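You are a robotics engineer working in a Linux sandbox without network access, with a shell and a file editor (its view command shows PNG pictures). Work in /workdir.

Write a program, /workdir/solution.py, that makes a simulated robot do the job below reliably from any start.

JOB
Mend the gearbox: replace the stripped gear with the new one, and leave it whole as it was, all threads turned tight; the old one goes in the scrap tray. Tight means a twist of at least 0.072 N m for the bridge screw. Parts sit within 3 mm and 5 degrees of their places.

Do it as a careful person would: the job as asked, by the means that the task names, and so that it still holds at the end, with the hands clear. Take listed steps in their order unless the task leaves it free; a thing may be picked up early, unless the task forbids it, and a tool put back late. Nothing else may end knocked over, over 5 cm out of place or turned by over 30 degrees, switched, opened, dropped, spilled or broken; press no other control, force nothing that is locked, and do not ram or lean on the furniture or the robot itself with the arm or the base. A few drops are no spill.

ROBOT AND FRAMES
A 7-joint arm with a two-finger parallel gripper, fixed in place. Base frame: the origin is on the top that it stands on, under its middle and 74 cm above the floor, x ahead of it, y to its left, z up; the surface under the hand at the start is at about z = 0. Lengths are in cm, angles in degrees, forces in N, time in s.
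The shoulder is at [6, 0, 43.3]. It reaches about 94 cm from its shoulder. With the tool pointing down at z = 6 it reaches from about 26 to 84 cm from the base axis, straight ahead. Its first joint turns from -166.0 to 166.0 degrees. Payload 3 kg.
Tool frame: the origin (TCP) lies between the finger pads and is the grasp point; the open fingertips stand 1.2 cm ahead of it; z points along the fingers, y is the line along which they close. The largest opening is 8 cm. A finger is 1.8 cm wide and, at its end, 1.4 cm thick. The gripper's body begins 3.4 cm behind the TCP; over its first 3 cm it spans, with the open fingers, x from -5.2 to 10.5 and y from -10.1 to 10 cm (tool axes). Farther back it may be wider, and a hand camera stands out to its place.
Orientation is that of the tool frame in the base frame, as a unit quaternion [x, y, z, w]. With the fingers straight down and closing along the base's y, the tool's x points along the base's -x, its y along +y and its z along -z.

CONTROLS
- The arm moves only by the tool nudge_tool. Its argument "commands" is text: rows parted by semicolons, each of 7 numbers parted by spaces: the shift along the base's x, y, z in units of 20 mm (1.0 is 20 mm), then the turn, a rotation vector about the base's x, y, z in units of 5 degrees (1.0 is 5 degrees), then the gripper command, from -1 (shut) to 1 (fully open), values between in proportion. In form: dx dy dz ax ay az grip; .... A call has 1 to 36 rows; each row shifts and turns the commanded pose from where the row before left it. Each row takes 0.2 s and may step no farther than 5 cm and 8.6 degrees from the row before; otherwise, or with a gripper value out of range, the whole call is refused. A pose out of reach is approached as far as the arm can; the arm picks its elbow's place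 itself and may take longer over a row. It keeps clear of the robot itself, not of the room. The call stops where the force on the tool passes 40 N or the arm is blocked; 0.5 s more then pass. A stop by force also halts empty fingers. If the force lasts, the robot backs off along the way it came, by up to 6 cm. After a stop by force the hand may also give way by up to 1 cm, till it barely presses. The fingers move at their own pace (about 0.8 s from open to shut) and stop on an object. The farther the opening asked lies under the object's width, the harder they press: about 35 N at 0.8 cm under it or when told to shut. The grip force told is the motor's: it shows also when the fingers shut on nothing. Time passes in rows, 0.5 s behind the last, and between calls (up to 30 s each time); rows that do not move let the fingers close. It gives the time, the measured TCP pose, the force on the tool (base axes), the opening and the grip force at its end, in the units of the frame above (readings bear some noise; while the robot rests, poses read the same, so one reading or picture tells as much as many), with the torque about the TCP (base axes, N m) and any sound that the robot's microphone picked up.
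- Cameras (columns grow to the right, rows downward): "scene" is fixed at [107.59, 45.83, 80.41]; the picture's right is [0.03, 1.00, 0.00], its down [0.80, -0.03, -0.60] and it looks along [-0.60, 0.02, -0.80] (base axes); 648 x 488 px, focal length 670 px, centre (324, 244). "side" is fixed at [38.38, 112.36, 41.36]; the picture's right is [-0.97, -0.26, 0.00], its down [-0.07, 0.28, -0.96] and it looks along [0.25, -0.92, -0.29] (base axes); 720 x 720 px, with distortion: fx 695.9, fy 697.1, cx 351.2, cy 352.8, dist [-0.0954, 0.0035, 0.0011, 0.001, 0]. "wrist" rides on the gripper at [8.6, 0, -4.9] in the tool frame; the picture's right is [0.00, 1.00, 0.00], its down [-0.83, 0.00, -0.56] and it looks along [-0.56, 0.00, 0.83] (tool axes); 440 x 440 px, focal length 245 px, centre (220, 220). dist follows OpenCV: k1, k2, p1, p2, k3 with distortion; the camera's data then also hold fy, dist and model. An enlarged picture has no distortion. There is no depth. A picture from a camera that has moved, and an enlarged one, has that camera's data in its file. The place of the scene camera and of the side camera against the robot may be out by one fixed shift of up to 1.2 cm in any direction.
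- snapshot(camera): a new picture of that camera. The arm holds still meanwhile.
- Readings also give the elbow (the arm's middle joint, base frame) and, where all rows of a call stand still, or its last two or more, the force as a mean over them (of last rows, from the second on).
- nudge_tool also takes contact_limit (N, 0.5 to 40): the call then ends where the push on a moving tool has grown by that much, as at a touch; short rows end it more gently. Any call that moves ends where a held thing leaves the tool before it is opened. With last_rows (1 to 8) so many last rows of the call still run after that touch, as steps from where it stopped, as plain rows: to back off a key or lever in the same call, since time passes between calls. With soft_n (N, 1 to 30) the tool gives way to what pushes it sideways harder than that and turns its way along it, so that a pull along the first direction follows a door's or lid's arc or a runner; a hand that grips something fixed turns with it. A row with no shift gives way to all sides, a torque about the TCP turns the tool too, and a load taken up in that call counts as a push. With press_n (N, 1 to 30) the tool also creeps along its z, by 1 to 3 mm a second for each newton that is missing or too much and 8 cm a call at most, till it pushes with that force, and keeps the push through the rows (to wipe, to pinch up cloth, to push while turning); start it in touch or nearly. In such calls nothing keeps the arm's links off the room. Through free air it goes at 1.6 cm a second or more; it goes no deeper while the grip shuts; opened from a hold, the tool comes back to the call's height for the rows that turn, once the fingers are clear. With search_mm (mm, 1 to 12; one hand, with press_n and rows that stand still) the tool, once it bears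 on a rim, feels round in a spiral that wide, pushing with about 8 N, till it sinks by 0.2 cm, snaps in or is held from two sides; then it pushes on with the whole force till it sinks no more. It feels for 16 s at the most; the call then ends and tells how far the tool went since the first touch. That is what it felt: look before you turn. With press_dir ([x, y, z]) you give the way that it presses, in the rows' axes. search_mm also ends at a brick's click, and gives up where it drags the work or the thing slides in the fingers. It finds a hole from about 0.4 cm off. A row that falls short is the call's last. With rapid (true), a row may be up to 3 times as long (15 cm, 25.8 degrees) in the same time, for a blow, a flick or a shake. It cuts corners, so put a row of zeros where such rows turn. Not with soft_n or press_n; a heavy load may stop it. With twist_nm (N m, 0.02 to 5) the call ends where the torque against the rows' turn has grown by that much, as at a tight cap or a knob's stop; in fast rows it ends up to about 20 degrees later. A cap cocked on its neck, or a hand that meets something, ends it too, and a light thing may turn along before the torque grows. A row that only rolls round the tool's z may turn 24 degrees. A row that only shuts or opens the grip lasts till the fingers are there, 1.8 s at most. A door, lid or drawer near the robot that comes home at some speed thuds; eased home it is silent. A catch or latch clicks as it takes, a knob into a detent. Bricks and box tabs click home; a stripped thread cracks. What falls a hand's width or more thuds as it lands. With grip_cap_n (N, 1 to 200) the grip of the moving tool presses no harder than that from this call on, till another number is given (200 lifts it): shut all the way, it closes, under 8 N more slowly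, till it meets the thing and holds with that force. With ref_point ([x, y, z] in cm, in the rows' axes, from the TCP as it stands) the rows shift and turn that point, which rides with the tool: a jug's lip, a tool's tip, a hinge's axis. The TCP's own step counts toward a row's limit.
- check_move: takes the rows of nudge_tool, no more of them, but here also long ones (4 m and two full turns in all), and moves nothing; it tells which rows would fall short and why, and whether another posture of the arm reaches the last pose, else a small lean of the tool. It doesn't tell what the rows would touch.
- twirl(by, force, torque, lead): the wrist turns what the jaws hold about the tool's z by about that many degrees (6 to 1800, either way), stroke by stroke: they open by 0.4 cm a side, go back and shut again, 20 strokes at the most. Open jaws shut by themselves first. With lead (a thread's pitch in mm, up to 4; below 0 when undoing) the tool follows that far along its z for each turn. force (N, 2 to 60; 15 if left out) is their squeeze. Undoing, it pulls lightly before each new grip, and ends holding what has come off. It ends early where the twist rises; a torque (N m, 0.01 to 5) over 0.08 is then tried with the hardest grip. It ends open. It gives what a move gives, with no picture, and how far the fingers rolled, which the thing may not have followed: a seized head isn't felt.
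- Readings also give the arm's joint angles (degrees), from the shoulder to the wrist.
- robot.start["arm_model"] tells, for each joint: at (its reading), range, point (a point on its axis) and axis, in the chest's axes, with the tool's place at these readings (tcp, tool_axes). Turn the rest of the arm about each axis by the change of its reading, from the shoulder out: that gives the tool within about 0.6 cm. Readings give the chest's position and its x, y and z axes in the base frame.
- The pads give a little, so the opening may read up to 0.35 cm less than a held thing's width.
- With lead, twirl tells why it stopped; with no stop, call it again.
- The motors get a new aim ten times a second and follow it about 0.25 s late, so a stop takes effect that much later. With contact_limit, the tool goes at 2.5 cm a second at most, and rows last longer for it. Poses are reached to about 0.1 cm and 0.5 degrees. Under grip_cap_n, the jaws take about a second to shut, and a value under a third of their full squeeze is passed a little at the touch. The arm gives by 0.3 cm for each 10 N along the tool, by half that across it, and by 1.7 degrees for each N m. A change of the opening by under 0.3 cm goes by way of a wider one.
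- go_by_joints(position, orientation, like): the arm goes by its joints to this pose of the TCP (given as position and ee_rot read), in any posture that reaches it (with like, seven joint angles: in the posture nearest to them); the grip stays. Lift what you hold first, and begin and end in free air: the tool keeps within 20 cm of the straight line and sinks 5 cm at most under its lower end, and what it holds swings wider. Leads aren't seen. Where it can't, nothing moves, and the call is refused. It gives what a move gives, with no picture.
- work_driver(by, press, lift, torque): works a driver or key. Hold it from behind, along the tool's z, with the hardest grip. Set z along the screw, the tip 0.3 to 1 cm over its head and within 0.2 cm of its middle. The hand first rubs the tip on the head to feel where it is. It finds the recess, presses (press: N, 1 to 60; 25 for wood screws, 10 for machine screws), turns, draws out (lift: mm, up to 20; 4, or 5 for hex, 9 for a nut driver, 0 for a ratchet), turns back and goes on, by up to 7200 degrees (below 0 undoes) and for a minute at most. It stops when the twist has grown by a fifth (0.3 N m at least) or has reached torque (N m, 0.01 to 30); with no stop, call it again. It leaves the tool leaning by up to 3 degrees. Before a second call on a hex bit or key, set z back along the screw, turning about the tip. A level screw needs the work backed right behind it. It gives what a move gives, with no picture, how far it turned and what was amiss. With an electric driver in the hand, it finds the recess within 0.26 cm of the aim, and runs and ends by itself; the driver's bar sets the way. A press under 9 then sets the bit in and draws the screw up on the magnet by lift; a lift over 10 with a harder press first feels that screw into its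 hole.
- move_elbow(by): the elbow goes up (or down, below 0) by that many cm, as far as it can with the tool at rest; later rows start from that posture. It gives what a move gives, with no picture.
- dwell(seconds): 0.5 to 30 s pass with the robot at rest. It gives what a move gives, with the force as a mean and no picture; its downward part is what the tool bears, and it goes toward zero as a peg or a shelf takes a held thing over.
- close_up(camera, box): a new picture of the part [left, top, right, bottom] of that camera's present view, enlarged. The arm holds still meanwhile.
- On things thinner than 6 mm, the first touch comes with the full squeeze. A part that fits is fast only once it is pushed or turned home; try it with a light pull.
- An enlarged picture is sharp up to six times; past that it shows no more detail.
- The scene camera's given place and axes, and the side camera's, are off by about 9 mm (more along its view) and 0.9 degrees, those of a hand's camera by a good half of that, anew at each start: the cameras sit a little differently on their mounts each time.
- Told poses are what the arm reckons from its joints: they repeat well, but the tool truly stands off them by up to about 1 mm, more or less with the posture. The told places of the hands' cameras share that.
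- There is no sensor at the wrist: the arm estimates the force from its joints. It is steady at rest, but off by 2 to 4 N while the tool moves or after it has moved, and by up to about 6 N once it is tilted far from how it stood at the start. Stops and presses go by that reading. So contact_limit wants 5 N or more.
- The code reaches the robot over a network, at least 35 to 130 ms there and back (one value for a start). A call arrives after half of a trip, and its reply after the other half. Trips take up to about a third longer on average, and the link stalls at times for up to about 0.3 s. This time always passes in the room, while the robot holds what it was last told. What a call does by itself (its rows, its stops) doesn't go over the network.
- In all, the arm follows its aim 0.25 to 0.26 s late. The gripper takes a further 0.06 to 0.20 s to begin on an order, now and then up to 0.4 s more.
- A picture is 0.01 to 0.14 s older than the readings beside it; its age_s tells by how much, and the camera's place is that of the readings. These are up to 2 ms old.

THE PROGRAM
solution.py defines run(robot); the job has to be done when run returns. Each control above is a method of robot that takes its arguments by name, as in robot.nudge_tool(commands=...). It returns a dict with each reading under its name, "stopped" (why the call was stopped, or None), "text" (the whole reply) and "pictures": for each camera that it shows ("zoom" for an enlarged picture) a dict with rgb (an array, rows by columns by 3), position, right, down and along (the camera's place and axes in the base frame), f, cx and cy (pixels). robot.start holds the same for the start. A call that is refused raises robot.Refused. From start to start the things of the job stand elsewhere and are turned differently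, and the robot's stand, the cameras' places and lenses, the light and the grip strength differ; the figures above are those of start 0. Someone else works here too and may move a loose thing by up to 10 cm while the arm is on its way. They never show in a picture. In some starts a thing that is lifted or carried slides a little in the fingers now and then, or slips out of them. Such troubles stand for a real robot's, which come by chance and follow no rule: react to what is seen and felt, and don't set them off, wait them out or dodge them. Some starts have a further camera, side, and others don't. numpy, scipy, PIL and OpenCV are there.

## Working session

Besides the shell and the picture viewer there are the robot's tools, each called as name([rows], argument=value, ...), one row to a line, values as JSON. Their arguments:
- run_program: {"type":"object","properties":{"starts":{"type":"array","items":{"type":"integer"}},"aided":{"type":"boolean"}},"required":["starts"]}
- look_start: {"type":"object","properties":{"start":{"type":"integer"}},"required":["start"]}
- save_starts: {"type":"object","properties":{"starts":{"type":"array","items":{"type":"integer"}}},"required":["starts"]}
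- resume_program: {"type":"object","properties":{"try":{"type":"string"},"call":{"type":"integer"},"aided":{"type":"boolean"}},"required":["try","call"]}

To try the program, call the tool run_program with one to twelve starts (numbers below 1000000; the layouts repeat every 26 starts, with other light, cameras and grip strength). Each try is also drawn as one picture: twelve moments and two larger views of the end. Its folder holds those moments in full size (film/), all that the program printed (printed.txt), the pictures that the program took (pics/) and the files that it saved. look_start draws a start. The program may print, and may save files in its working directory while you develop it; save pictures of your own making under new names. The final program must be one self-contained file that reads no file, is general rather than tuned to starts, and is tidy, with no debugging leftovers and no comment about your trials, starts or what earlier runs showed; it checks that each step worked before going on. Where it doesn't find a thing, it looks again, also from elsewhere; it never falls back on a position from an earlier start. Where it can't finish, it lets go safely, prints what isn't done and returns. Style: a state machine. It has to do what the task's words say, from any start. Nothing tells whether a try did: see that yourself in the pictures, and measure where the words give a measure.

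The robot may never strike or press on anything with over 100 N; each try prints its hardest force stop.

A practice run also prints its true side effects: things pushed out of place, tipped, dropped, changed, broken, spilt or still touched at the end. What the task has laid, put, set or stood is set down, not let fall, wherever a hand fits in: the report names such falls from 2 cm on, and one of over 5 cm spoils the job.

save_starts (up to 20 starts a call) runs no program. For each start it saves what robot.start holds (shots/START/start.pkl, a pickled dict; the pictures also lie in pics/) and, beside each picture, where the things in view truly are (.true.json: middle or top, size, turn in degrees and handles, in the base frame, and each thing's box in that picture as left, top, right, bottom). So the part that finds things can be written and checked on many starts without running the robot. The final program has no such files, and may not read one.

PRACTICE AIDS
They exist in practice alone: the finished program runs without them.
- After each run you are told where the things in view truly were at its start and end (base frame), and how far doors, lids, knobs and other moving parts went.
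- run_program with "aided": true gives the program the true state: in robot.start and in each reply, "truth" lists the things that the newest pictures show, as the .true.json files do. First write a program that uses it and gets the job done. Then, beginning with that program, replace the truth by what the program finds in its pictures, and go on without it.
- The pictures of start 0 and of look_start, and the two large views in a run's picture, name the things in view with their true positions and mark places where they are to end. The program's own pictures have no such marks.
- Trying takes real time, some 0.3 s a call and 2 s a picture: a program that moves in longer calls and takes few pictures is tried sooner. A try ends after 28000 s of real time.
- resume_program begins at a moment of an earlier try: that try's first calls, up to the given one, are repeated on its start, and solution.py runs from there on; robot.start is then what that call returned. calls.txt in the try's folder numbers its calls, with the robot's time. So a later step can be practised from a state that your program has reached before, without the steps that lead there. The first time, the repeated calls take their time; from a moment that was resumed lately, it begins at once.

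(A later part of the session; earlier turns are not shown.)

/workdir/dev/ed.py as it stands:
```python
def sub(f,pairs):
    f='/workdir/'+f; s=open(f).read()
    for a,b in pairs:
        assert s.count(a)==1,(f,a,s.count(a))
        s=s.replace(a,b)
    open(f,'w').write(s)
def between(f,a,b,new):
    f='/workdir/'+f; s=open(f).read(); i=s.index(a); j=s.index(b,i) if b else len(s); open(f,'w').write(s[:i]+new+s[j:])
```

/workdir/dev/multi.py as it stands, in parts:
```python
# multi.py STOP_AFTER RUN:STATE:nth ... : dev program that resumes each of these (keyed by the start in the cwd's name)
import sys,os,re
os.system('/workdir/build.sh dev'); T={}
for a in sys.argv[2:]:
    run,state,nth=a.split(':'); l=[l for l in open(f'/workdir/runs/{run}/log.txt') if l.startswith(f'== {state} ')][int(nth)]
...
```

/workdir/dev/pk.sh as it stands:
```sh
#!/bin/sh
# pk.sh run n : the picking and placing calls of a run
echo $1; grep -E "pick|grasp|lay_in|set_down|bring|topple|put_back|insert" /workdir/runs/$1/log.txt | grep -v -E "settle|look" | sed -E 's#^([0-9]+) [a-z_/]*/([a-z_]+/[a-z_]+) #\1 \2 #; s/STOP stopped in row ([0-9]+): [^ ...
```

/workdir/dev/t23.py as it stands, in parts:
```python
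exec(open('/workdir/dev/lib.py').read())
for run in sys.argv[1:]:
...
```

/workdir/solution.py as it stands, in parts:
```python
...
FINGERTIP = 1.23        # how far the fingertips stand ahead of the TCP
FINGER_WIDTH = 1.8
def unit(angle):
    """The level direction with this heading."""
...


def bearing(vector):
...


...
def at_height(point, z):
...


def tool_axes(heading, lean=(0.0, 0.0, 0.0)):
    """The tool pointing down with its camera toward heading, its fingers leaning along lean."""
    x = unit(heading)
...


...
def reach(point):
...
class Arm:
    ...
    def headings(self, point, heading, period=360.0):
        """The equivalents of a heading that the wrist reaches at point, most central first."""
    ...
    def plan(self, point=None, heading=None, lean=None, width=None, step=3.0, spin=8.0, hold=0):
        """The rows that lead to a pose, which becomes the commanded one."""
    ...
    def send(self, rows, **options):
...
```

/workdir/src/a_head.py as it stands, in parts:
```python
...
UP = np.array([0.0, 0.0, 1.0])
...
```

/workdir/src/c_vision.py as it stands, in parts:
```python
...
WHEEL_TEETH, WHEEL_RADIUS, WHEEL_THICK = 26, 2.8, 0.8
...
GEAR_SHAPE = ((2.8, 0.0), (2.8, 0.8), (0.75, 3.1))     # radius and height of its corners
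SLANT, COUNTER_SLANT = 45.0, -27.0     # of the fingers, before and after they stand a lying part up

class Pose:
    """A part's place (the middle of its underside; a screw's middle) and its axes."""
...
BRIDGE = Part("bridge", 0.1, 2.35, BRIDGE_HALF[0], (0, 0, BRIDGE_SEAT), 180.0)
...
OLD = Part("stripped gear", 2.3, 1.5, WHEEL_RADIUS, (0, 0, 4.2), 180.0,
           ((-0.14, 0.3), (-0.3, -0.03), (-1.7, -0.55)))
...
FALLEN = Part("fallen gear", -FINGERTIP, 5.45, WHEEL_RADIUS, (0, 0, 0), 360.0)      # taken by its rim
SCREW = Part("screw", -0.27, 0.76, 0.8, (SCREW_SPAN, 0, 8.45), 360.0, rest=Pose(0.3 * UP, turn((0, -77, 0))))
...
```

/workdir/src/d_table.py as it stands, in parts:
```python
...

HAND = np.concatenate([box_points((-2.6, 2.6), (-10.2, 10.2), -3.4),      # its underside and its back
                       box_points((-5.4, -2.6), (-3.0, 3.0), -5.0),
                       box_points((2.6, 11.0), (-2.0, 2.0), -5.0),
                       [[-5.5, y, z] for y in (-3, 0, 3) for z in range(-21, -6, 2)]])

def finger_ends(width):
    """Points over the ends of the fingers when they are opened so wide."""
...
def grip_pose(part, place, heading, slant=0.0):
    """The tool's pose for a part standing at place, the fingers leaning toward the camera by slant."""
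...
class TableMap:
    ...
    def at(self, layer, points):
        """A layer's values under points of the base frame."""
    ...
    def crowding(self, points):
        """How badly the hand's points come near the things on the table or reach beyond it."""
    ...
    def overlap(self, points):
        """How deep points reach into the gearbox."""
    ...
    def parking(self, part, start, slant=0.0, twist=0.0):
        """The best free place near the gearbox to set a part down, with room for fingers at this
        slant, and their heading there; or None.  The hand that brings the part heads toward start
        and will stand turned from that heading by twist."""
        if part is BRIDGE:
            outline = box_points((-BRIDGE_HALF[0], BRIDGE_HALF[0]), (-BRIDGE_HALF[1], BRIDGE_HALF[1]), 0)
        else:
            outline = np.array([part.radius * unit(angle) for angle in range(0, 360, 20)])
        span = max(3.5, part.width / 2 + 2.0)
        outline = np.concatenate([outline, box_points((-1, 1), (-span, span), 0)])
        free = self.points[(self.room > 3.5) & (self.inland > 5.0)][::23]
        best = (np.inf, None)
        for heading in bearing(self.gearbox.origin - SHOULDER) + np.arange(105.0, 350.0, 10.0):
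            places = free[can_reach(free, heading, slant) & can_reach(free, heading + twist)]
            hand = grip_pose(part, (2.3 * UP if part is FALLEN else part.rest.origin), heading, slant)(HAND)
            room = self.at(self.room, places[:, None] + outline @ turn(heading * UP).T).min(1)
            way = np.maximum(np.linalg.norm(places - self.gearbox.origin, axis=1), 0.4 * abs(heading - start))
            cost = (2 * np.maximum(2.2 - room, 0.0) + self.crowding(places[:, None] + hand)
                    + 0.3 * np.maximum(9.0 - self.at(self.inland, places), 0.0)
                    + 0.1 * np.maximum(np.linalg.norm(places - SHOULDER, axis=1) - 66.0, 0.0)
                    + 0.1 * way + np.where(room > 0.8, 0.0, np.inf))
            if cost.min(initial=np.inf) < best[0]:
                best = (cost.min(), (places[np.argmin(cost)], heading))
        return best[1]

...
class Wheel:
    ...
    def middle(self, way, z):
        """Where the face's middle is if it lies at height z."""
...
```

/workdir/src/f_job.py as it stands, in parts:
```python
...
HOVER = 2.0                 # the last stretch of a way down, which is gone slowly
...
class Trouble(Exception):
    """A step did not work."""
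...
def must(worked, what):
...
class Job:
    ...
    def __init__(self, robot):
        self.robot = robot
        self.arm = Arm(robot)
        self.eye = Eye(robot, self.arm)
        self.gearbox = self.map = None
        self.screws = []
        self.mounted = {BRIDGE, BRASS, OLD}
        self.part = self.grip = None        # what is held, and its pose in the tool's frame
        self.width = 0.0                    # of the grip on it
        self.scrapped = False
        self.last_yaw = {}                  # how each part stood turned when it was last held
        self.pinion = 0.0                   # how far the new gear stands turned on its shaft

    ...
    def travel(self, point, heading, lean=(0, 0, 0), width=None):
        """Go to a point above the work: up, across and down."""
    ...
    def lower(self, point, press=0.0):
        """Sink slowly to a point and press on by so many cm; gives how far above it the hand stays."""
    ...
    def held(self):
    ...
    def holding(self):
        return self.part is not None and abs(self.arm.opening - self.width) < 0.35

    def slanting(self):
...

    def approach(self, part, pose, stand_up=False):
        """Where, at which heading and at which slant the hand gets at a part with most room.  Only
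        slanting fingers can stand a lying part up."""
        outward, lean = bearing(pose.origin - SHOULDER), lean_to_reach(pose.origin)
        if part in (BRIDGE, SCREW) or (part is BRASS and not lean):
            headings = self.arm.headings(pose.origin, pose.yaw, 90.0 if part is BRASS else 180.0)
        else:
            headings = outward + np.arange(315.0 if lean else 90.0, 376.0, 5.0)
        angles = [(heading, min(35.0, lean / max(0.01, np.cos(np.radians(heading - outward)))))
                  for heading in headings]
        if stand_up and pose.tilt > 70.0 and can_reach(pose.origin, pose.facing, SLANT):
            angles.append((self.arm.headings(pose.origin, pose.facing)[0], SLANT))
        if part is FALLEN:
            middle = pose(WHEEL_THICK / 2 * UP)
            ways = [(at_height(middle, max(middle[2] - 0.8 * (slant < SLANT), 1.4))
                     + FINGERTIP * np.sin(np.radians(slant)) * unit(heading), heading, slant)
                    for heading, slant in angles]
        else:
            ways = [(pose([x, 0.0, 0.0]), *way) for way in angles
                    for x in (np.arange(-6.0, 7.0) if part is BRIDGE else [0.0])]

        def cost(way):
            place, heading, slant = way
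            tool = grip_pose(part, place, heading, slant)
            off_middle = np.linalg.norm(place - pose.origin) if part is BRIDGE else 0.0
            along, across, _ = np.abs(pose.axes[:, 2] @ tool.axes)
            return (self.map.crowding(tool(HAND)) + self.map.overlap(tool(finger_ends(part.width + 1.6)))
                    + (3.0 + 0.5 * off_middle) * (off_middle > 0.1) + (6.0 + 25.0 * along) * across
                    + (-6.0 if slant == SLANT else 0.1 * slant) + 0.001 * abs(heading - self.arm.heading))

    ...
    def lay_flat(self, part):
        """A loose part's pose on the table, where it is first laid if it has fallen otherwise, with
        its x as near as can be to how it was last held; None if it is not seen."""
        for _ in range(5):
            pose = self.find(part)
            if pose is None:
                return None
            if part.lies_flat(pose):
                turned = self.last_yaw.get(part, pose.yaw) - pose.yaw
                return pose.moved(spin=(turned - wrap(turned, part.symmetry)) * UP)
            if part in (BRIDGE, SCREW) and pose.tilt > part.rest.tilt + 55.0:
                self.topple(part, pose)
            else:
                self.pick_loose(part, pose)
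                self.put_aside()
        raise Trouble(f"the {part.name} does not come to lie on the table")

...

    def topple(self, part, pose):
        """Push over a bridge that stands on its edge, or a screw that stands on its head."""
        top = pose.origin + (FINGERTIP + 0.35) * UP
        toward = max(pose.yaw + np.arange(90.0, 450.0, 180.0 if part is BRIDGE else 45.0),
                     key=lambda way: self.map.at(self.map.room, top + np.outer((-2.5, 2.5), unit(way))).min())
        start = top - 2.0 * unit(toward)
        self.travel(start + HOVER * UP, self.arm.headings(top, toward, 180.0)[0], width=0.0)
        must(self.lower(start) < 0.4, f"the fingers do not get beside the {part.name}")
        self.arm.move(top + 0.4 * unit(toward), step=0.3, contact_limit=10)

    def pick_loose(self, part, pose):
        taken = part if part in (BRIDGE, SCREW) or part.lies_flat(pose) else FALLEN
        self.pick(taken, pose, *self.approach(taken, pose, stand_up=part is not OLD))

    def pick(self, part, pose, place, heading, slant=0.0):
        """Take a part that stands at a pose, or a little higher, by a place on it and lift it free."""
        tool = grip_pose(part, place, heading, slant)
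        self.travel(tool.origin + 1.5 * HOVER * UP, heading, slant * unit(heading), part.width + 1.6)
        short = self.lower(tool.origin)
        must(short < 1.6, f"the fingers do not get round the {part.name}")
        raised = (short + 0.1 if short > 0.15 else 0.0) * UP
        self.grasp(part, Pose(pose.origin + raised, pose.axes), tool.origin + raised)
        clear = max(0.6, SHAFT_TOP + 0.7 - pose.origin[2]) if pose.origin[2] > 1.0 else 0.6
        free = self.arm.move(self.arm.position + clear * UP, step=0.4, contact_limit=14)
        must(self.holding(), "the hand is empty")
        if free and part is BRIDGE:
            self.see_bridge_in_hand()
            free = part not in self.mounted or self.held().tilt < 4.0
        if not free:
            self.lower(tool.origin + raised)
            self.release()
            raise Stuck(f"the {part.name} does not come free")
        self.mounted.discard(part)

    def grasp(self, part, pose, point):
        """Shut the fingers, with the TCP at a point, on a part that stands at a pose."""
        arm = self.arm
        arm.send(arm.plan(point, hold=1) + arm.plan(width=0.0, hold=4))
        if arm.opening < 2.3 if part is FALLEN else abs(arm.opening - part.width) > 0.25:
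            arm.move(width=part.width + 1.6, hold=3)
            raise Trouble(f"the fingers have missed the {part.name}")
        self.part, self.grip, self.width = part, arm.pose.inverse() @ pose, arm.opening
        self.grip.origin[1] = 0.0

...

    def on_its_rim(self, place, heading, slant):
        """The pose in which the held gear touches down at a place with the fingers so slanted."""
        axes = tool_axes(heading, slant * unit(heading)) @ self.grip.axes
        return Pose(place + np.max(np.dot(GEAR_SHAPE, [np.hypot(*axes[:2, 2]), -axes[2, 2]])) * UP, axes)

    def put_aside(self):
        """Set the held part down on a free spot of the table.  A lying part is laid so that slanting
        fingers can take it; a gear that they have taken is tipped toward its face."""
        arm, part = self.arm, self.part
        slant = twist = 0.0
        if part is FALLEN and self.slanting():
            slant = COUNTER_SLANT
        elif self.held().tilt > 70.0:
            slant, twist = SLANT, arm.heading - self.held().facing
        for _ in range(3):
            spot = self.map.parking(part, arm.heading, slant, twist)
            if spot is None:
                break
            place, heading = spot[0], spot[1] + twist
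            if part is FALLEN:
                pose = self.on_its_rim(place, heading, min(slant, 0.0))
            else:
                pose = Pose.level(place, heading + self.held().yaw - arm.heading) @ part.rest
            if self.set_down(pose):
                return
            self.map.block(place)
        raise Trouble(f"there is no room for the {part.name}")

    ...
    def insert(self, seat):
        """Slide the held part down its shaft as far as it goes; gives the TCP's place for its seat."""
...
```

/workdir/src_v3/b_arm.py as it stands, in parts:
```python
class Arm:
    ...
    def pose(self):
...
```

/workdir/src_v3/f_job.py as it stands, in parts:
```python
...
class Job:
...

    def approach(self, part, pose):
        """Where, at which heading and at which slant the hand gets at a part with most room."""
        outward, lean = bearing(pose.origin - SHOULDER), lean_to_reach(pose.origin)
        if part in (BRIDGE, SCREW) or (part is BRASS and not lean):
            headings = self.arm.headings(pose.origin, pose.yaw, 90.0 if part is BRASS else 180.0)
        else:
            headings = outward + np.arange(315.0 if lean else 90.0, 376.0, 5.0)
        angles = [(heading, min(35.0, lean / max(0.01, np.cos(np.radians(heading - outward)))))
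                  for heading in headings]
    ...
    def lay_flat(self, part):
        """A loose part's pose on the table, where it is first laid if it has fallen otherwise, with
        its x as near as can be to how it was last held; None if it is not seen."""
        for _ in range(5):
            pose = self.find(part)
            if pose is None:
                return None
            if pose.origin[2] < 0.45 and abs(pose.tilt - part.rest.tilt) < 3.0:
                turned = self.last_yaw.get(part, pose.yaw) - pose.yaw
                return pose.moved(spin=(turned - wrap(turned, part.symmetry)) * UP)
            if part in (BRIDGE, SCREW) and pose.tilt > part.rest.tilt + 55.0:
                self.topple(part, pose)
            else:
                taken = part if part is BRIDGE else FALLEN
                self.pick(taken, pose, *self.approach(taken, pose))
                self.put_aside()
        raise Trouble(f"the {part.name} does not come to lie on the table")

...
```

View /tmp/a.png

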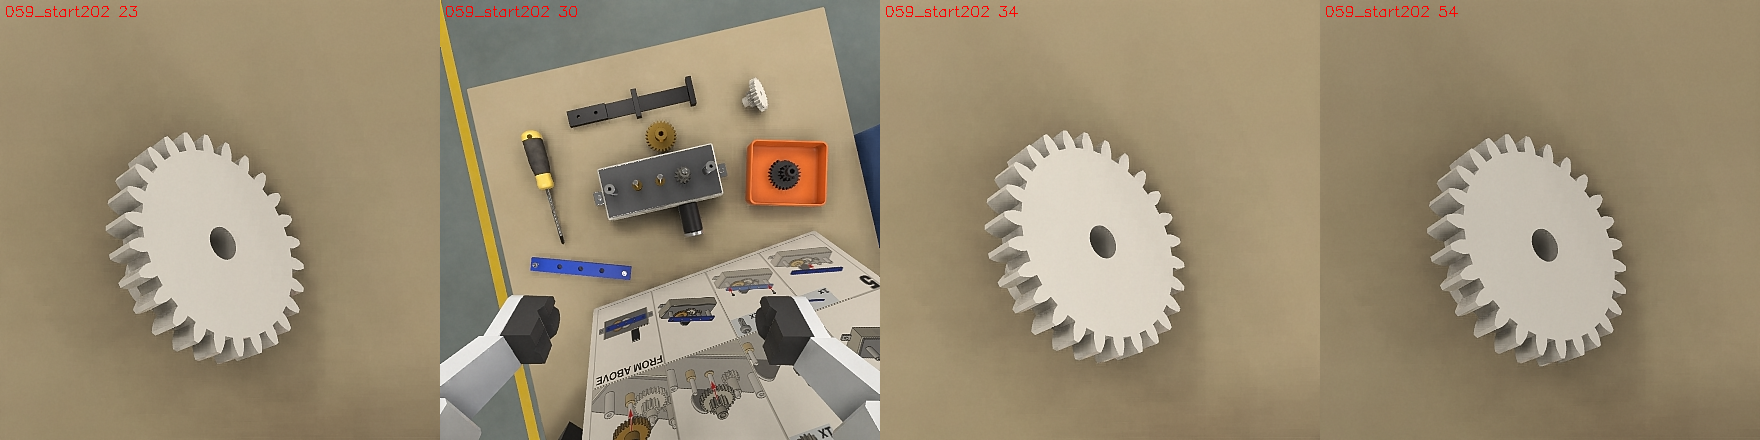

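```bash
cd /workdir && cat > /tmp/e1.py <<'EOF'
import sys; sys.path.insert(0,'/workdir/dev')
from ed import *
sub('src/d_table.py',[
('''[[-5.5, y, z] for y in (-3, 0, 3) for z in range(-21, -6, 2)]])''','''[[x, y, z] for x in (-5.5, 5.5) for y in (-3, 0, 3) for z in range(-21, -6, 2)]])'''),
("# its underside and its back","# its underside and its sides"),
('''            hand = grip_pose(part, (2.3 * UP if part is FALLEN else part.rest.origin), heading, slant)(HAND)
''','''            hands = np.array([grip_pose(part, 2.0 * UP if part is FALLEN else part.rest.origin, *angles)(HAND)
                              for angles in ((heading, slant), (heading + twist, 0.0))])
'''),
('''self.crowding(places[:, None] + hand)''','''self.crowding(places[:, None, None] + hands).max(1)'''),
])
sub('src/f_job.py',[
('''        self.pinion = 0.0 ''','''        self.blocked = []                   # poses of the tool that it could not come down to
        self.pinion = 0.0 '''),
('''abs(self.arm.opening - self.width) < 0.35''','''abs(self.arm.opening - self.width) < max(0.35, 0.14 * self.width)'''),
('''            return (self.map.crowding(tool(HAND)) +''','''            blocked = any(np.abs(tool(HAND) - other(HAND)).max() < 3.0 for other in self.blocked)
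            return (self.map.crowding(tool(HAND)) +'''),
('''+ (-6.0 if slant == SLANT else 0.1 * slant) + 0.001''','''+ 12.0 * blocked + (-6.0 if slant == SLANT else 0.1 * slant)
                    + 0.001'''),
('''        must(short < 1.6, f"the fingers do not get round the {part.name}")
''','''        if short > (0.4 if part is FALLEN else 1.6):
            self.blocked.append(tool)
            raise Trouble(f"the fingers do not get round the {part.name}")
'''),
('''        if arm.opening < 2.3 if part is FALLEN else abs(arm.opening - part.width) > 0.25:
''','''        widths = (part.width - 0.25, part.width + 0.25)
        if part is FALLEN:
            widths = (4.0 if pose.tilt > 70.0 else 2.3, 6.2)
        if not widths[0] < arm.opening < widths[1]:
'''),
])
EOF
python3 /tmp/e1.py; python3 dev/multi.py 1 046_start200:fit_new_gear:2 046_start207:fit_new_gear:1 046_start202:fit_new_gear:1 046_start204:fit_new_gear:1  046_start210:scrap_old_gear:1
```

```text
1490 solution.py
046_start200 call 158
046_start207 call 177
046_start202 call 144
046_start204 call 200
046_start210 call 124
```

resume_program(try="046_start202", call=144, aided=true)

```text
start 202: the program ran to its end; ended at 1218 s after 368 calls; force stops 0; side effects: none; picture: runs/061_start202/film.png
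truly, at the start (base frame, cm): steel pinion middle [56.4, 27.0, 5.8], turned 135.0 degrees; new gear middle [62.1, 31.9, 1.6], turned -142.0 degrees; brass gear middle [51.1, 32.4, 6.3], turned 135.0 degrees; bridge plate middle [53.7, 29.7, 7.7], turned 135.0 degrees; bridge screw middle [59.3, 24.1, 7.6], turned 135.0 degrees; bridge screw middle [48.2, 35.3, 7.6], turned 135.0 degrees; stripped gear middle [53.6, 29.5, 5.8], turned 135.0 degrees; scrap top [66.8, 12.1, 0.4], turned 120.0 degrees; leaflet middle [39.0, 7.3, 13.3], turned 142.0 degrees; label roll middle [60.1, -31.8, 13.5], turned 135.0 degrees; label printer power switch middle [42.4, -43.5, 16.9], turned to 0.0 degrees (shut 0.0, open 90.0); label printer print key middle [44.8, -47.0, 16.7], slid to -0.0 (shut 0.0, open 0.2); scrap tray middle [66.8, 12.1, 1.4], turned 120.0 degrees
truly, at the end (base frame, cm): steel pinion middle [56.4, 27.0, 5.8], turned 135.0 degrees; new gear middle [36.1, 46.5, 1.6], turned 88.0 degrees; brass gear middle [61.1, 34.2, 1.0], turned 39.0 degrees; bridge plate middle [33.3, 33.7, 0.3], turned 117.0 degrees; bridge screw middle [37.0, 26.6, 0.8], turned 109.0 degrees; bridge screw middle [29.8, 40.7, 0.8], turned -166.0 degrees; stripped gear middle [66.7, 11.9, 2.0], turned 107.0 degrees; scrap top [66.8, 12.1, 0.4], turned 120.0 degrees; cross screwdriver middle [42.3, 46.1, 1.5], turned -132.0 degrees; leaflet middle [39.0, 7.3, 13.3], turned 142.0 degrees
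truly, parts that move: label printer power switch turns from 0 (shut) to 90 (open) degrees: 0 at the start, 0 to 0 on the way, 0 at the end; label printer print key slides from 0 (shut) to 2 (open) mm: -0 at the start, -0 to -0 on the way, -0 at the end
fit_new_gear: the fingers do not get round the fallen gear
fit_new_gear: the fingers do not get round the fallen gear
fit_new_gear: the new gear does not come to lie on the table
fit_new_gear: the new gear does not come to lie on the table
fit_new_gear: the new gear does not come to lie on the table
fit_new_gear: the new gear does not come to lie on the table
Not done: scrapping the stripped gear, fitting the new gear, fitting the brass gear, fitting the bridge, tightening the screws
t 1218.3 calls 366
```

resume_program(try="046_start207", call=177, aided=true)

```text
start 207: the program ran to its end; ended at 578 s after 75 calls; force stops 0; side effects: none; picture: runs/062_start207/film.png
truly, at the start (base frame, cm): steel pinion middle [60.0, 30.5, 5.8], turned 135.0 degrees; new gear middle [68.9, 32.3, 1.6], turned -97.0 degrees; brass gear middle [54.6, 35.9, 6.3], turned 135.0 degrees; bridge plate middle [57.3, 33.2, 7.7], turned 135.0 degrees; bridge screw middle [62.9, 27.6, 7.6], turned 135.0 degrees; bridge screw middle [51.7, 38.8, 7.6], turned 135.0 degrees; stripped gear middle [57.1, 33.1, 5.8], turned 135.0 degrees; scrap top [73.0, 15.4, 0.4], turned 88.0 degrees; leaflet middle [35.1, 14.2, 13.3], turned 133.0 degrees
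truly, at the end (base frame, cm): steel pinion middle [60.0, 30.5, 5.8], turned 134.0 degrees; new gear middle [66.8, 39.7, 1.6], turned 127.0 degrees; brass gear middle [41.0, 32.6, 1.0], turned 54.0 degrees; bridge plate middle [41.0, 36.8, 0.3], turned 138.0 degrees; bridge screw middle [46.8, 31.5, 0.8], turned -146.0 degrees; bridge screw middle [35.2, 42.1, 0.8], turned -144.0 degrees; stripped gear middle [73.0, 15.1, 2.0], turned 103.0 degrees; scrap top [73.0, 15.4, 0.4], turned 88.0 degrees; scrap tray middle [73.0, 15.4, 1.4], turned 88.0 degrees; cross screwdriver middle [43.3, 50.7, 1.5], turned -155.0 degrees; leaflet middle [35.1, 14.2, 13.3], turned 133.0 degrees
fit_new_gear: the fingers do not get round the fallen gear
fit_new_gear: the fingers do not get round the fallen gear
fit_new_gear: the fingers do not get round the fallen gear
fit_new_gear: the fingers do not get round the fallen gear
fit_new_gear: the fingers do not get round the fallen gear
fit_new_gear: the fingers do not get round the fallen gear
Not done: scrapping the stripped gear, fitting the new gear, fitting the brass gear, fitting the bridge, tightening the screws
t 578.4 calls 73
```

resume_program(try="046_start200", call=158, aided=true)

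```text
start 200: the program ran to its end; ended at 893 s after 206 calls; force stops 0; side effects: gd new is still touched; picture: runs/063_start200/film.png
truly, at the start (base frame, cm): steel pinion middle [60.0, 44.7, 5.8], turned 135.0 degrees; new gear middle [68.5, 46.8, 1.6], turned 55.0 degrees; brass gear middle [54.6, 50.1, 6.3], turned 135.0 degrees; bridge plate middle [57.3, 47.4, 7.7], turned 135.0 degrees; bridge screw middle [62.9, 41.8, 7.6], turned 135.0 degrees; bridge screw middle [51.7, 53.0, 7.6], turned 135.0 degrees; stripped gear middle [57.1, 47.2, 5.8], turned 135.0 degrees; scrap top [74.2, 29.8, 0.4], turned 166.0 degrees; label roll middle [63.6, -14.1, 13.5], turned 135.0 degrees; leaflet middle [36.2, 26.6, 13.3], turned 117.0 degrees; label printer power switch middle [45.9, -25.8, 16.9], turned to 0.0 degrees (shut 0.0, open 90.0); label printer print key middle [48.3, -29.3, 16.7], slid to -0.0 (shut 0.0, open 0.2); scrap tray middle [74.2, 29.8, 1.4], turned 166.0 degrees
truly, at the end (base frame, cm): steel pinion middle [60.0, 44.7, 5.8], turned 135.0 degrees; new gear middle [57.3, 47.4, 5.8], turned 163.0 degrees; brass gear middle [44.7, 53.5, 1.6], turned 121.0 degrees; bridge plate middle [61.1, 26.8, 0.3], turned 118.0 degrees; bridge screw middle [64.8, 20.0, 0.8], turned 103.0 degrees; bridge screw middle [57.4, 33.9, 0.8], turned -164.0 degrees; stripped gear middle [74.6, 29.4, 2.0], turned 173.0 degrees; scrap top [74.2, 29.8, 0.4], turned 166.0 degrees; cross screwdriver middle [45.7, 58.9, 1.5], turned -124.0 degrees; scrap tray middle [74.2, 29.8, 1.4], turned 166.0 degrees; leaflet middle [36.2, 26.6, 13.3], turned 117.0 degrees
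truly, parts that move: label printer power switch turns from 0 (shut) to 90 (open) degrees: 0 at the start, 0 to 0 on the way, 0 at the end; label printer print key slides from 0 (shut) to 2 (open) mm: -0 at the start, -0 to -0 on the way, -0 at the end
fit_new_gear: the fallen gear has slipped out
fit_new_gear: the fingers have missed the fallen gear
t 892.9 calls 204
```

```bash
cd /workdir && for r in $(ls runs | tail -3); do dev/pk.sh $r 40 140 | grep -v "pick/travel"; done
```

```text
061_start202
9 pick/lower p[-2.54,-6.54,2.64] h46 o7.01 F[1,0,0]
10 pick/grasp p[-2.55,-6.53,2.63] h46 o4.35 F[1,0,0] |new [-1.7,-6.2,2.7] y89 t152
11 pick_loose/pick p[-2.66,-6.48,7.6] h46 o4.35 F[1,1,0] |new [-1.8,-6.1,7.7] y89 t152
12 bring/travel p[-19.2,-10.55,3.83] h-17 o4.35 F[1,0,0] |new [-18.4,-11.1,3.9] y27 t152
14 set_down/lower p[-19.17,-10.62,1.67] h-17 o4.32 F[1,1,0] |new [-18.5,-11.2,1.8] y27 t152
15 set_down/release p[-19.17,-10.62,1.68] h-17 o6.62 F[1,1,0] |new [-19.6,-11.4,1.6] y31 t132
24 pick/lower p[-20.46,-11.56,4.44] h-40 o7.01 F[2,-2,0] STOP 
36 pick/lower p[-20.41,-11.34,1.41] h-42 o7.01 F[1,1,0]
37 pick/grasp p[-20.41,-11.34,1.41] h-42 o5.28 F[0,1,0] |new [-19.6,-11.4,1.6] y32 t132
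38 pick_loose/pick p[-20.41,-11.3,7.8] h-42 o5.28 F[0,0,-1] |new [-19.6,-11.3,8.0] y32 t132
39 bring/travel p[-14.56,-11.66,3.49] h-25 o5.28 F[0,0,-1] |new [-13.8,-11.4,3.6] y48 t132
42 set_down/lower p[-14.45,-11.69,1.43] h-25 o5.28 F[1,0,1] |new [-13.6,-11.4,1.6] y48 t132
43 set_down/release p[-14.47,-11.69,1.43] h-25 o6.66 F[1,0,0] |new [-13.7,-11.5,1.6] y48 t132
54 pick/lower p[-14.28,-11.53,6.71] h-30 o7.07 F[2,-1,-1] STOP 
64 pick/lower p[-14.48,-11.67,1.69] h-33 o7.07 F[2,0,0]
65 pick/grasp p[-14.48,-11.67,1.69] h-33 o5.5 F[2,0,0] |new [-13.6,-11.4,1.6] y48 t132
66 pick_loose/pick p[-14.5,-11.69,7.9] h-33 o5.5 F[2,0,-1] |new [-13.7,-11.5,7.8] y48 t132
67 bring/travel p[-20.98,-9.22,3.71] h-26 o5.5 F[1,0,-2] |new [-20.2,-8.9,3.6] y55 t132
69 set_down/lower p[-21.05,-9.19,1.7] h-25 o5.5 F[1,0,4] |new [-20.3,-8.8,1.6] y56 t132
70 set_down/release p[-21.01,-9.13,1.71] h-25 o6.69 F[1,0,-1] |new [-20.2,-8.8,1.6] y56 t132
79 pick/lower p[-21.0,-9.08,1.53] h-18 o7.1 F[1,1,1]
80 pick/grasp p[-21.0,-9.07,1.51] h-18 o5.41 F[1,0,0] |new [-20.3,-8.7,1.6] y55 t132
81 pick_loose/pick p[-20.93,-9.06,7.78] h-18 o5.41 F[1,1,-1] |new [-20.2,-8.6,7.8] y56 t132
82 bring/travel p[-14.46,-11.88,3.5] h-21 o5.41 F[1,0,0] |new [-13.7,-11.5,3.6] y53 t132
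83 set_down/lower p[-14.49,-11.92,1.51] h-21 o5.41 F[0,0,4] |new [-13.7,-11.6,1.6] y53 t132
84 set_down/release p[-14.48,-11.88,1.42] h-21 o6.69 F[2,0,1] |new [-13.8,-11.5,1.6] y53 t132
93 pick/lower p[-14.48,-11.88,1.48] h-22 o7.1 F[1,0,0]
94 pick/grasp p[-14.48,-11.88,1.46] h-22 o5.28 F[1,0,0] |new [-13.7,-11.6,1.6] y53 t132
95 pick_loose/pick p[-14.46,-11.85,7.94] h-22 o5.28 F[0,0,-2] |new [-13.6,-11.5,8.1] y53 t132
96 bring/travel p[-20.68,-9.89,3.71] h-16 o5.28 F[0,-1,0] |new [-19.9,-9.5,3.8] y59 t132
98 set_down/lower p[-20.72,-9.82,1.45] h-15 o5.28 F[1,1,0] |new [-20.0,-9.4,1.6] y60 t132
99 set_down/release p[-20.72,-9.82,1.45] h-15 o6.69 F[2,1,0]
062_start207
11 pick/lower p[-2.78,-10.81,2.38] h13 o7.06 F[-2,0,1] STOP 
23 pick/lower p[-2.9,-10.85,2.4] h33 o7.05 F[-1,0,2] STOP 
35 pick/lower p[-2.77,-10.76,2.43] h13 o7.05 F[-1,1,-1] STOP 
46 pick/lower p[-2.85,-10.8,2.38] h13 o7.06 F[0,0,-1] STOP 
58 pick/lower p[-2.82,-10.73,2.39] h13 o7.05 F[0,1,2] STOP 
72 pick/lower p[-2.9,-10.78,2.41] h-172 o7.05 F[-1,0,0] STOP 
063_start200
12 pick/lower p[-7.56,-9.56,1.69] h48 o6.99 F[1,-2,1]
13 pick/grasp p[-7.56,-9.56,1.67] h48 o4.24 F[1,-2,1] |new [-6.8,-9.5,2.0] y-30 t131
14 pick_loose/pick p[-7.61,-9.58,7.92] h48 o4.24 F[1,-2,0] |new [-6.8,-9.5,8.2] y-30 t131
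15 bring/travel p[-30.55,15.54,10.43] h143 o4.24 F[-1,-1,0] |new [-30.6,16.2,10.7] y62 t144
16 bring/travel p[-31.24,16.35,3.92] h135 o4.24 F[0,-1,0] |new [-31.2,17.1,4.2] y55 t144
18 set_down/lower p[-31.05,16.19,1.84] h135 o4.24 F[-1,-2,0] |new [-31.0,16.9,2.1] y54 t144
19 set_down/release p[-31.05,16.19,1.84] h135 o6.63 F[0,-2,0] |new [-30.3,15.7,1.6] y42 t131
32 pick/lower p[-30.39,14.97,1.54] h129 o6.99 F[-1,-2,0]
33 pick/grasp p[-30.4,14.96,1.54] h129 o4.54 F[0,-2,0] |new [-30.3,15.6,1.6] y43 t131
34 pick_loose/pick p[-30.33,14.96,7.79] h129 o4.54 F[0,-2,0] |new [-30.2,15.7,7.9] y43 t131
35 bring/travel p[22.48,9.34,3.46] h-83 o4.54 F[0,-1,1] |new [22.0,8.8,3.5] y-170 t131
37 set_down/lower p[22.54,9.25,1.54] h-83 o4.54 F[-2,-3,2] |new [22.1,8.8,1.6] y-169 t131
38 set_down/release p[22.55,9.27,1.54] h-83 o6.63 F[-1,-2,-1]
50 pick/lower p[22.6,9.22,1.37] h-72 o6.99 F[0,-2,1]
51 pick/grasp p[22.6,9.22,1.38] h-72 o4.52 F[-1,-1,1] |new [22.0,8.7,1.6] y-169 t131
52 pick_loose/pick p[22.6,9.24,8.79] h-72 o4.52 F[0,-3,-1] |new [22.1,8.8,9.0] y-169 t131
53 bring/travel p[-8.7,16.5,4.56] h-4 o4.52 F[-1,-2,0] |new [-8.5,15.8,4.8] y-102 t131
54 set_down/lower p[-8.77,16.56,2.45] h-4 o4.52 F[-1,-2,1] |new [-8.6,15.8,2.6] y-101 t131
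55 set_down/release p[-8.76,16.56,2.44] h-4 o6.63 F[-1,-2,1] |new [-8.6,15.8,1.6] y-101 t131
68 pick/lower p[-9.01,16.6,1.63] h12 o6.99 F[-1,-2,0]
69 pick/grasp p[-9.01,16.59,1.63] h12 o4.58 F[-1,-2,0] |new [-8.6,15.9,1.6] y-100 t132
70 pick_loose/pick p[-9.01,16.61,7.87] h12 o4.58 F[-2,-1,0] |new [-8.6,15.9,7.8] y-100 t132
71 bring/travel p[24.11,10.53,3.65] h-59 o4.58 F[0,-2,0] |new [23.5,9.9,3.6] y-172 t132
72 set_down/lower p[24.11,10.5,1.6] h-60 o4.58 F[-1,-2,4] |new [23.6,9.8,1.6] y-173 t131
73 set_down/release p[24.11,10.5,1.6] h-60 o6.69 F[-2,-2,0] |new [23.5,9.9,1.6] y-173 t131
86 pick/lower p[24.21,10.42,1.43] h-65 o7.09 F[0,-1,0]
87 pick/grasp p[24.21,10.41,1.44] h-65 o4.52 F[0,-2,0] |new [23.5,9.9,1.6] y-174 t131
88 pick_loose/pick p[24.17,10.43,8.89] h-65 o4.48 F[0,-2,-1] |new [23.5,9.9,9.0] y-174 t128
89 bring/travel p[-11.28,15.78,4.57] h-17 o3.23 F[-1,-2,0] |new [-11.5,15.6,4.6] y126 t81
104 pick/lower p[-11.21,14.56,1.79] h-9 o7.01 F[-1,-2,6]
105 pick/grasp p[-11.33,14.36,2.4] h-9 o3.88 F[0,-2,10] |new [-11.1,14.2,1.9] y-141 t123 |bridge [-17.2,11.9,0.3] y118 t0 |screw0b [-9.6,9.5
106 pick/grasp p[-11.35,14.29,2.72] h-9 o7.09 F[0,-2,1] |new [-11.3,14.5,1.6] y-131 t132
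118 pick/lower p[-11.82,15.28,1.69] h-5 o7.09 F[-1,-2,2]
```

```bash
cd /workdir && ls runs/061_start202 runs/061_start202/film | head -30; python3 - <<'EOF'
import cv2,glob
fs=sorted(glob.glob('/workdir/shots/*/pics/*side.png'))[:4]
print(fs)
im=cv2.imread('/workdir/start0/pics/000_side.png'); im2=cv2.imread('/workdir/start0/pics/000_scene.png')
import numpy as np
cv2.imwrite('/tmp/a.png',np.hstack([cv2.resize(im[300:620,40:520],(960,640)),cv2.resize(im2[100:420,80:560],(960,640))]))
EOF
```

```text
runs/061_start202:
calls.txt
film
film.png
log.txt
pics
pics.pkl
printed.txt
solution.py

runs/061_start202/film:
00_378s.png
01_426s.png
02_473s.png
03_528s.png
04_589s.png
05_657s.png
06_732s.png
07_814s.png
08_909s.png
09_1008s.png
10_1120s.png
11_1218s.png
['/workdir/shots/0/pics/000_side.png', '/workdir/shots/1/pics/000_side.png', '/workdir/shots/10/pics/000_side.png', '/workdir/shots/11/pics/000_side.png']
```

View /tmp/a.png

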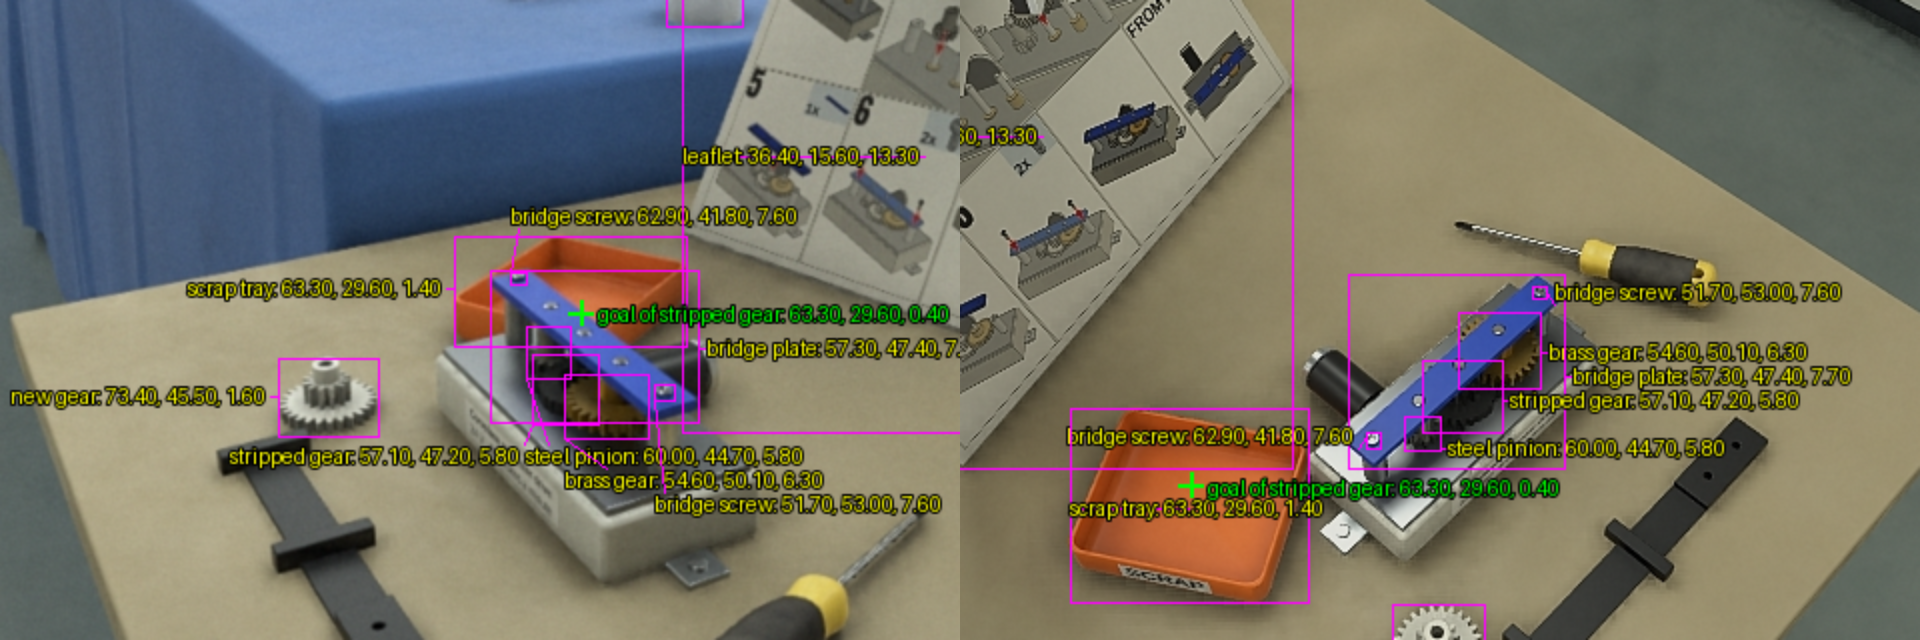

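```bash
cd /workdir && cp -r src src_v4 && cat > /tmp/e1.py <<'EOF'
import sys; sys.path.insert(0,'/workdir/dev')
from ed import *
between('src/f_job.py','            if part in (BRIDGE, SCREW) and pose.tilt > part.rest.tilt + 55.0:','        raise Trouble(f"the {part.name} does not come to lie','''            if not self.topple(part, pose):
                self.pick_loose(part, pose)
                self.put_aside()
''')
between('src/f_job.py','    def topple(','    def pick_loose(','''    def topple(self, part, pose):
        """Push a part over with the side of the shut fingers: a bridge that stands on its edge, a
        screw that stands on its head, a gear that lies on its rim and hub.  False if the part lies
        otherwise or has no room."""
        ground = at_height(pose.origin, 0.0)
        if part in (BRIDGE, SCREW):
            toward = max(pose.yaw + np.arange(90.0, 450.0, 180.0 if part is BRIDGE else 45.0),
                         key=lambda way: self.map.at(self.map.room, ground + np.outer((-2.5, 2.5), unit(way))).min())
            path = [(ahead, pose.origin[2] + 0.35) for ahead in np.arange(-1.1, 1.5, 0.3)]
            ready = pose.tilt > part.rest.tilt + 55.0
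        else:
            toward, tilts = pose.facing, np.radians(np.linspace(pose.tilt, 55.0, 16))
            rim = (2 * WHEEL_RADIUS + 1j * WHEEL_THICK) * np.exp(1j * tilts) - WHEEL_RADIUS * np.cos(tilts[0])
            path = [(rim[0].real - 1.0, rim[0].imag - 0.8), *zip(rim.real, np.maximum.accumulate(rim.imag) - 0.8)]
            ready = (pose.tilt > 110.0 and pose.origin[2] < 2.6
                     and self.map.at(self.map.room, [ground + 5.2 * unit(toward)])[0] > 2.0)
        points = [ground + (ahead - FINGER_WIDTH / 2) * unit(toward) + (z + FINGERTIP) * UP for ahead, z in path]
        tools = [Pose(points[0], tool_axes(heading)) for heading in self.arm.headings(ground, toward, 180.0)]
        tool = min(tools, key=lambda tool: self.map.crowding(tool(HAND)))
        if not ready or reach(points[0]) > 77.0 or self.map.overlap(tool(finger_ends(0.0))) > 0.0:
            return False
        self.travel(points[0] + 1.5 * HOVER * UP, self.arm.headings(ground, bearing(tool.axes[:, 0]))[0], width=0.0)
        if self.lower(points[0]) < 0.4:
            self.arm.send([row for point in points[1:] for row in self.arm.plan(point)], contact_limit=10)
        return True

''')
sub('src/f_job.py',[
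('''self.approach(taken, pose, stand_up=part is not OLD))''','''self.approach(taken, pose))'''),
('''def approach(self, part, pose, stand_up=False):''','''def approach(self, part, pose):'''),
('''if stand_up and pose.tilt > 70.0 and can_reach''','''if part is SCREW and can_reach'''),
('''            ways = [(at_height(middle, max(middle[2] - 0.8 * (slant < SLANT), 1.4))
''','''            ways = [(at_height(middle, max(middle[2] - 0.8, 1.4))
'''),
('''        slant = twist = 0.0
        if part is FALLEN and self.slanting():
            slant = COUNTER_SLANT
        elif self.held().tilt > 70.0:
            slant, twist = SLANT, arm.heading - self.held().facing
''','''        slant, twist = (SLANT, arm.heading - self.held().facing) if part is SCREW else (0.0, 0.0)
'''),
('''                pose = self.on_its_rim(place, heading, min(slant, 0.0))
''','''                pose = self.on_its_rim(place, heading)
                pose.origin -= 2.5 * (pose.tilt > 70.0) * unit(pose.facing)
'''),
('''def on_its_rim(self, place, heading, slant):''','''def on_its_rim(self, place, heading, slant=0.0):'''),
('''        """Set the held part down on a free spot of the table.  A lying part is laid so that slanting
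        fingers can take it; a gear that they have taken is tipped toward its face."""''',
'''        """Set the held part down on a free spot of the table; a lying gear with room to be rolled
        over, a screw so that slanting fingers can take it."""'''),
('''        if short > (0.4 if part is FALLEN else 1.6):
            self.blocked.append(tool)
            raise Trouble(f"the fingers do not get round the {part.name}")
''','''        self.blocked += [tool] * int(short > 0.4 and part not in self.mounted)
        must(short < 1.6, f"the fingers do not get round the {part.name}")
'''),
])
sub('src/c_vision.py',[('''SLANT, COUNTER_SLANT = 45.0, -27.0     # of the fingers, before and after they stand a lying part up''','''SLANT = 45.0                           # of the fingers when they take a screw to stand it up''')])
sub('src/d_table.py',[('''        span = max(3.5,''','''        outline = outline * (1.5 if part is FALLEN else 1.0)
        span = max(3.5,'''),])
EOF
python3 /tmp/e1.py; python3 dev/multi.py 1 046_start200:fit_new_gear:2 046_start207:fit_new_gear:1 046_start202:fit_new_gear:1 046_start204:fit_new_gear:1  046_start210:scrap_old_gear:1; cat >> solution.py <<'EOF'
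ATTEMPTS=3
EOF
```

```text
1501 solution.py
046_start200 call 158
046_start207 call 177
046_start202 call 144
046_start204 call 200
046_start210 call 124
```

resume_program(try="046_start202", call=144, aided=true)

```text
start 202: the program ran to its end; ended at 855 s after 193 calls; force stops 0; side effects: none; picture: runs/064_start202/film.png
truly, at the start (base frame, cm): steel pinion middle [56.4, 27.0, 5.8], turned 135.0 degrees; new gear middle [62.1, 31.9, 1.6], turned -142.0 degrees; brass gear middle [51.1, 32.4, 6.3], turned 135.0 degrees; bridge plate middle [53.7, 29.7, 7.7], turned 135.0 degrees; bridge screw middle [59.3, 24.1, 7.6], turned 135.0 degrees; bridge screw middle [48.2, 35.3, 7.6], turned 135.0 degrees; stripped gear middle [53.6, 29.5, 5.8], turned 135.0 degrees; scrap top [66.8, 12.1, 0.4], turned 120.0 degrees; leaflet middle [39.0, 7.3, 13.3], turned 142.0 degrees; label roll middle [60.1, -31.8, 13.5], turned 135.0 degrees; label printer power switch middle [42.4, -43.5, 16.9], turned to 0.0 degrees (shut 0.0, open 90.0); label printer print key middle [44.8, -47.0, 16.7], slid to -0.0 (shut 0.0, open 0.2); scrap tray middle [66.8, 12.1, 1.4], turned 120.0 degrees
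truly, at the end (base frame, cm): steel pinion middle [56.4, 27.0, 5.8], turned 135.0 degrees; new gear middle [71.7, 25.3, 1.6], turned 16.0 degrees; brass gear middle [61.1, 34.2, 1.0], turned 39.0 degrees; bridge plate middle [33.3, 33.7, 0.3], turned 117.0 degrees; bridge screw middle [37.0, 26.6, 0.8], turned 109.0 degrees; bridge screw middle [29.8, 40.7, 0.8], turned -166.0 degrees; stripped gear middle [66.7, 11.9, 2.0], turned 107.0 degrees; scrap top [66.8, 12.1, 0.4], turned 120.0 degrees; scrap tray middle [66.8, 12.1, 1.4], turned 120.0 degrees; leaflet middle [39.0, 7.3, 13.3], turned 142.0 degrees; cross screwdriver middle [42.3, 46.1, 1.5], turned -132.0 degrees
truly, parts that move: label printer power switch turns from 0 (shut) to 90 (open) degrees: 0 at the start, 0 to 0 on the way, 0 at the end; label printer print key slides from 0 (shut) to 2 (open) mm: -0 at the start, -0 to -0 on the way, -0 at the end
fit_new_gear: the new gear does not come to lie on the table
fit_new_gear: the new gear does not come to lie on the table
fit_new_gear: the new gear does not come to lie on the table
Not done: scrapping the stripped gear, fitting the new gear, fitting the brass gear, fitting the bridge, tightening the screws
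t 855.1 calls 191
```

```bash
cd /workdir && for r in $(ls runs | tail -1); do dev/pk.sh $r 30 140 | grep -v "pick/travel"; done
```

```text
064_start202
10 pick/lower p[-2.54,-6.5,2.57] h46 o7.01 F[1,0,0]
11 pick/grasp p[-2.55,-6.49,2.55] h46 o4.29 F[1,0,0] |new [-1.7,-6.2,2.7] y90 t152
12 pick_loose/pick p[-2.59,-6.43,7.7] h46 o4.29 F[1,0,-2] |new [-1.8,-6.1,7.9] y91 t152
13 bring/travel p[-14.27,-10.13,3.86] h-3 o4.29 F[2,0,0] |new [-13.5,-10.6,4.0] y42 t152
14 set_down/lower p[-14.26,-10.15,1.76] h-3 o4.29 F[1,0,0] |new [-13.5,-10.6,1.9] y42 t152
15 set_down/release p[-14.27,-10.16,1.76] h-3 o6.69 F[1,1,1] |new [-14.7,-11.0,1.6] y45 t132
23 topple/travel p[-11.65,-10.13,7.09] h-30 o0.0 F[2,0,0]
24 topple/lower p[-11.57,-10.07,4.05] h-30 o0.0 F[2,0,0]
25 lay_flat/topple p[-19.21,-12.17,6.09] h-30 o0.0 F[1,1,0] |new [-16.7,-11.6,1.6] y47 t132
33 topple/travel p[-13.58,-10.69,7.13] h-30 o0.0 F[0,0,1]
34 topple/lower p[-13.61,-10.66,4.07] h-30 o0.0 F[1,0,-1]
35 lay_flat/topple p[-21.19,-12.67,6.09] h-30 o0.0 F[1,0,0] |new [-18.6,-12.0,1.6] y45 t132
43 topple/travel p[-15.54,-11.26,6.96] h-30 o0.0 F[1,0,-1]
45 topple/lower p[-15.54,-11.23,4.1] h-30 o0.0 F[1,1,0]
46 lay_flat/topple p[-23.1,-13.24,6.05] h-30 o0.0 F[1,1,0] |new [-20.5,-12.6,1.6] y46 t132
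56 pick/lower p[-21.33,-12.79,1.56] h-27 o7.07 F[1,1,0]
57 pick/grasp p[-21.36,-12.79,1.55] h-27 o5.41 F[2,1,0] |new [-20.5,-12.5,1.6] y46 t132
58 pick_loose/pick p[-21.3,-12.79,7.75] h-27 o5.41 F[2,1,-1] |new [-20.4,-12.5,7.8] y46 t132
59 bring/travel p[-11.46,-8.57,3.61] h-33 o5.41 F[2,0,1] |new [-10.6,-8.4,3.7] y41 t129
60 set_down/lower p[-11.49,-8.59,1.63] h-33 o5.41 F[1,1,3] |new [-10.6,-8.4,1.7] y41 t129
61 set_down/release p[-11.49,-8.57,1.54] h-33 o6.62 F[2,0,1] |new [-10.6,-8.3,1.6] y41 t132
70 topple/travel p[-7.46,-7.28,7.18] h150 o0.0 F[2,0,0]
73 topple/lower p[-7.52,-7.3,4.07] h150 o0.0 F[1,0,1]
74 lay_flat/topple p[-15.19,-9.3,6.1] h150 o0.0 F[0,-1,0] |new [-12.7,-8.9,1.6] y43 t132
82 topple/travel p[-9.53,-8.03,7.15] h150 o0.0 F[1,1,0]
85 topple/lower p[-9.6,-8.03,4.06] h150 o0.0 F[2,1,1]
86 lay_flat/topple p[-17.23,-10.01,6.1] h150 o0.0 F[1,0,0] |new [-14.9,-9.6,1.6] y47 t132
94 topple/travel p[-11.8,-8.78,7.14] h-30 o0.0 F[1,0,0]
```

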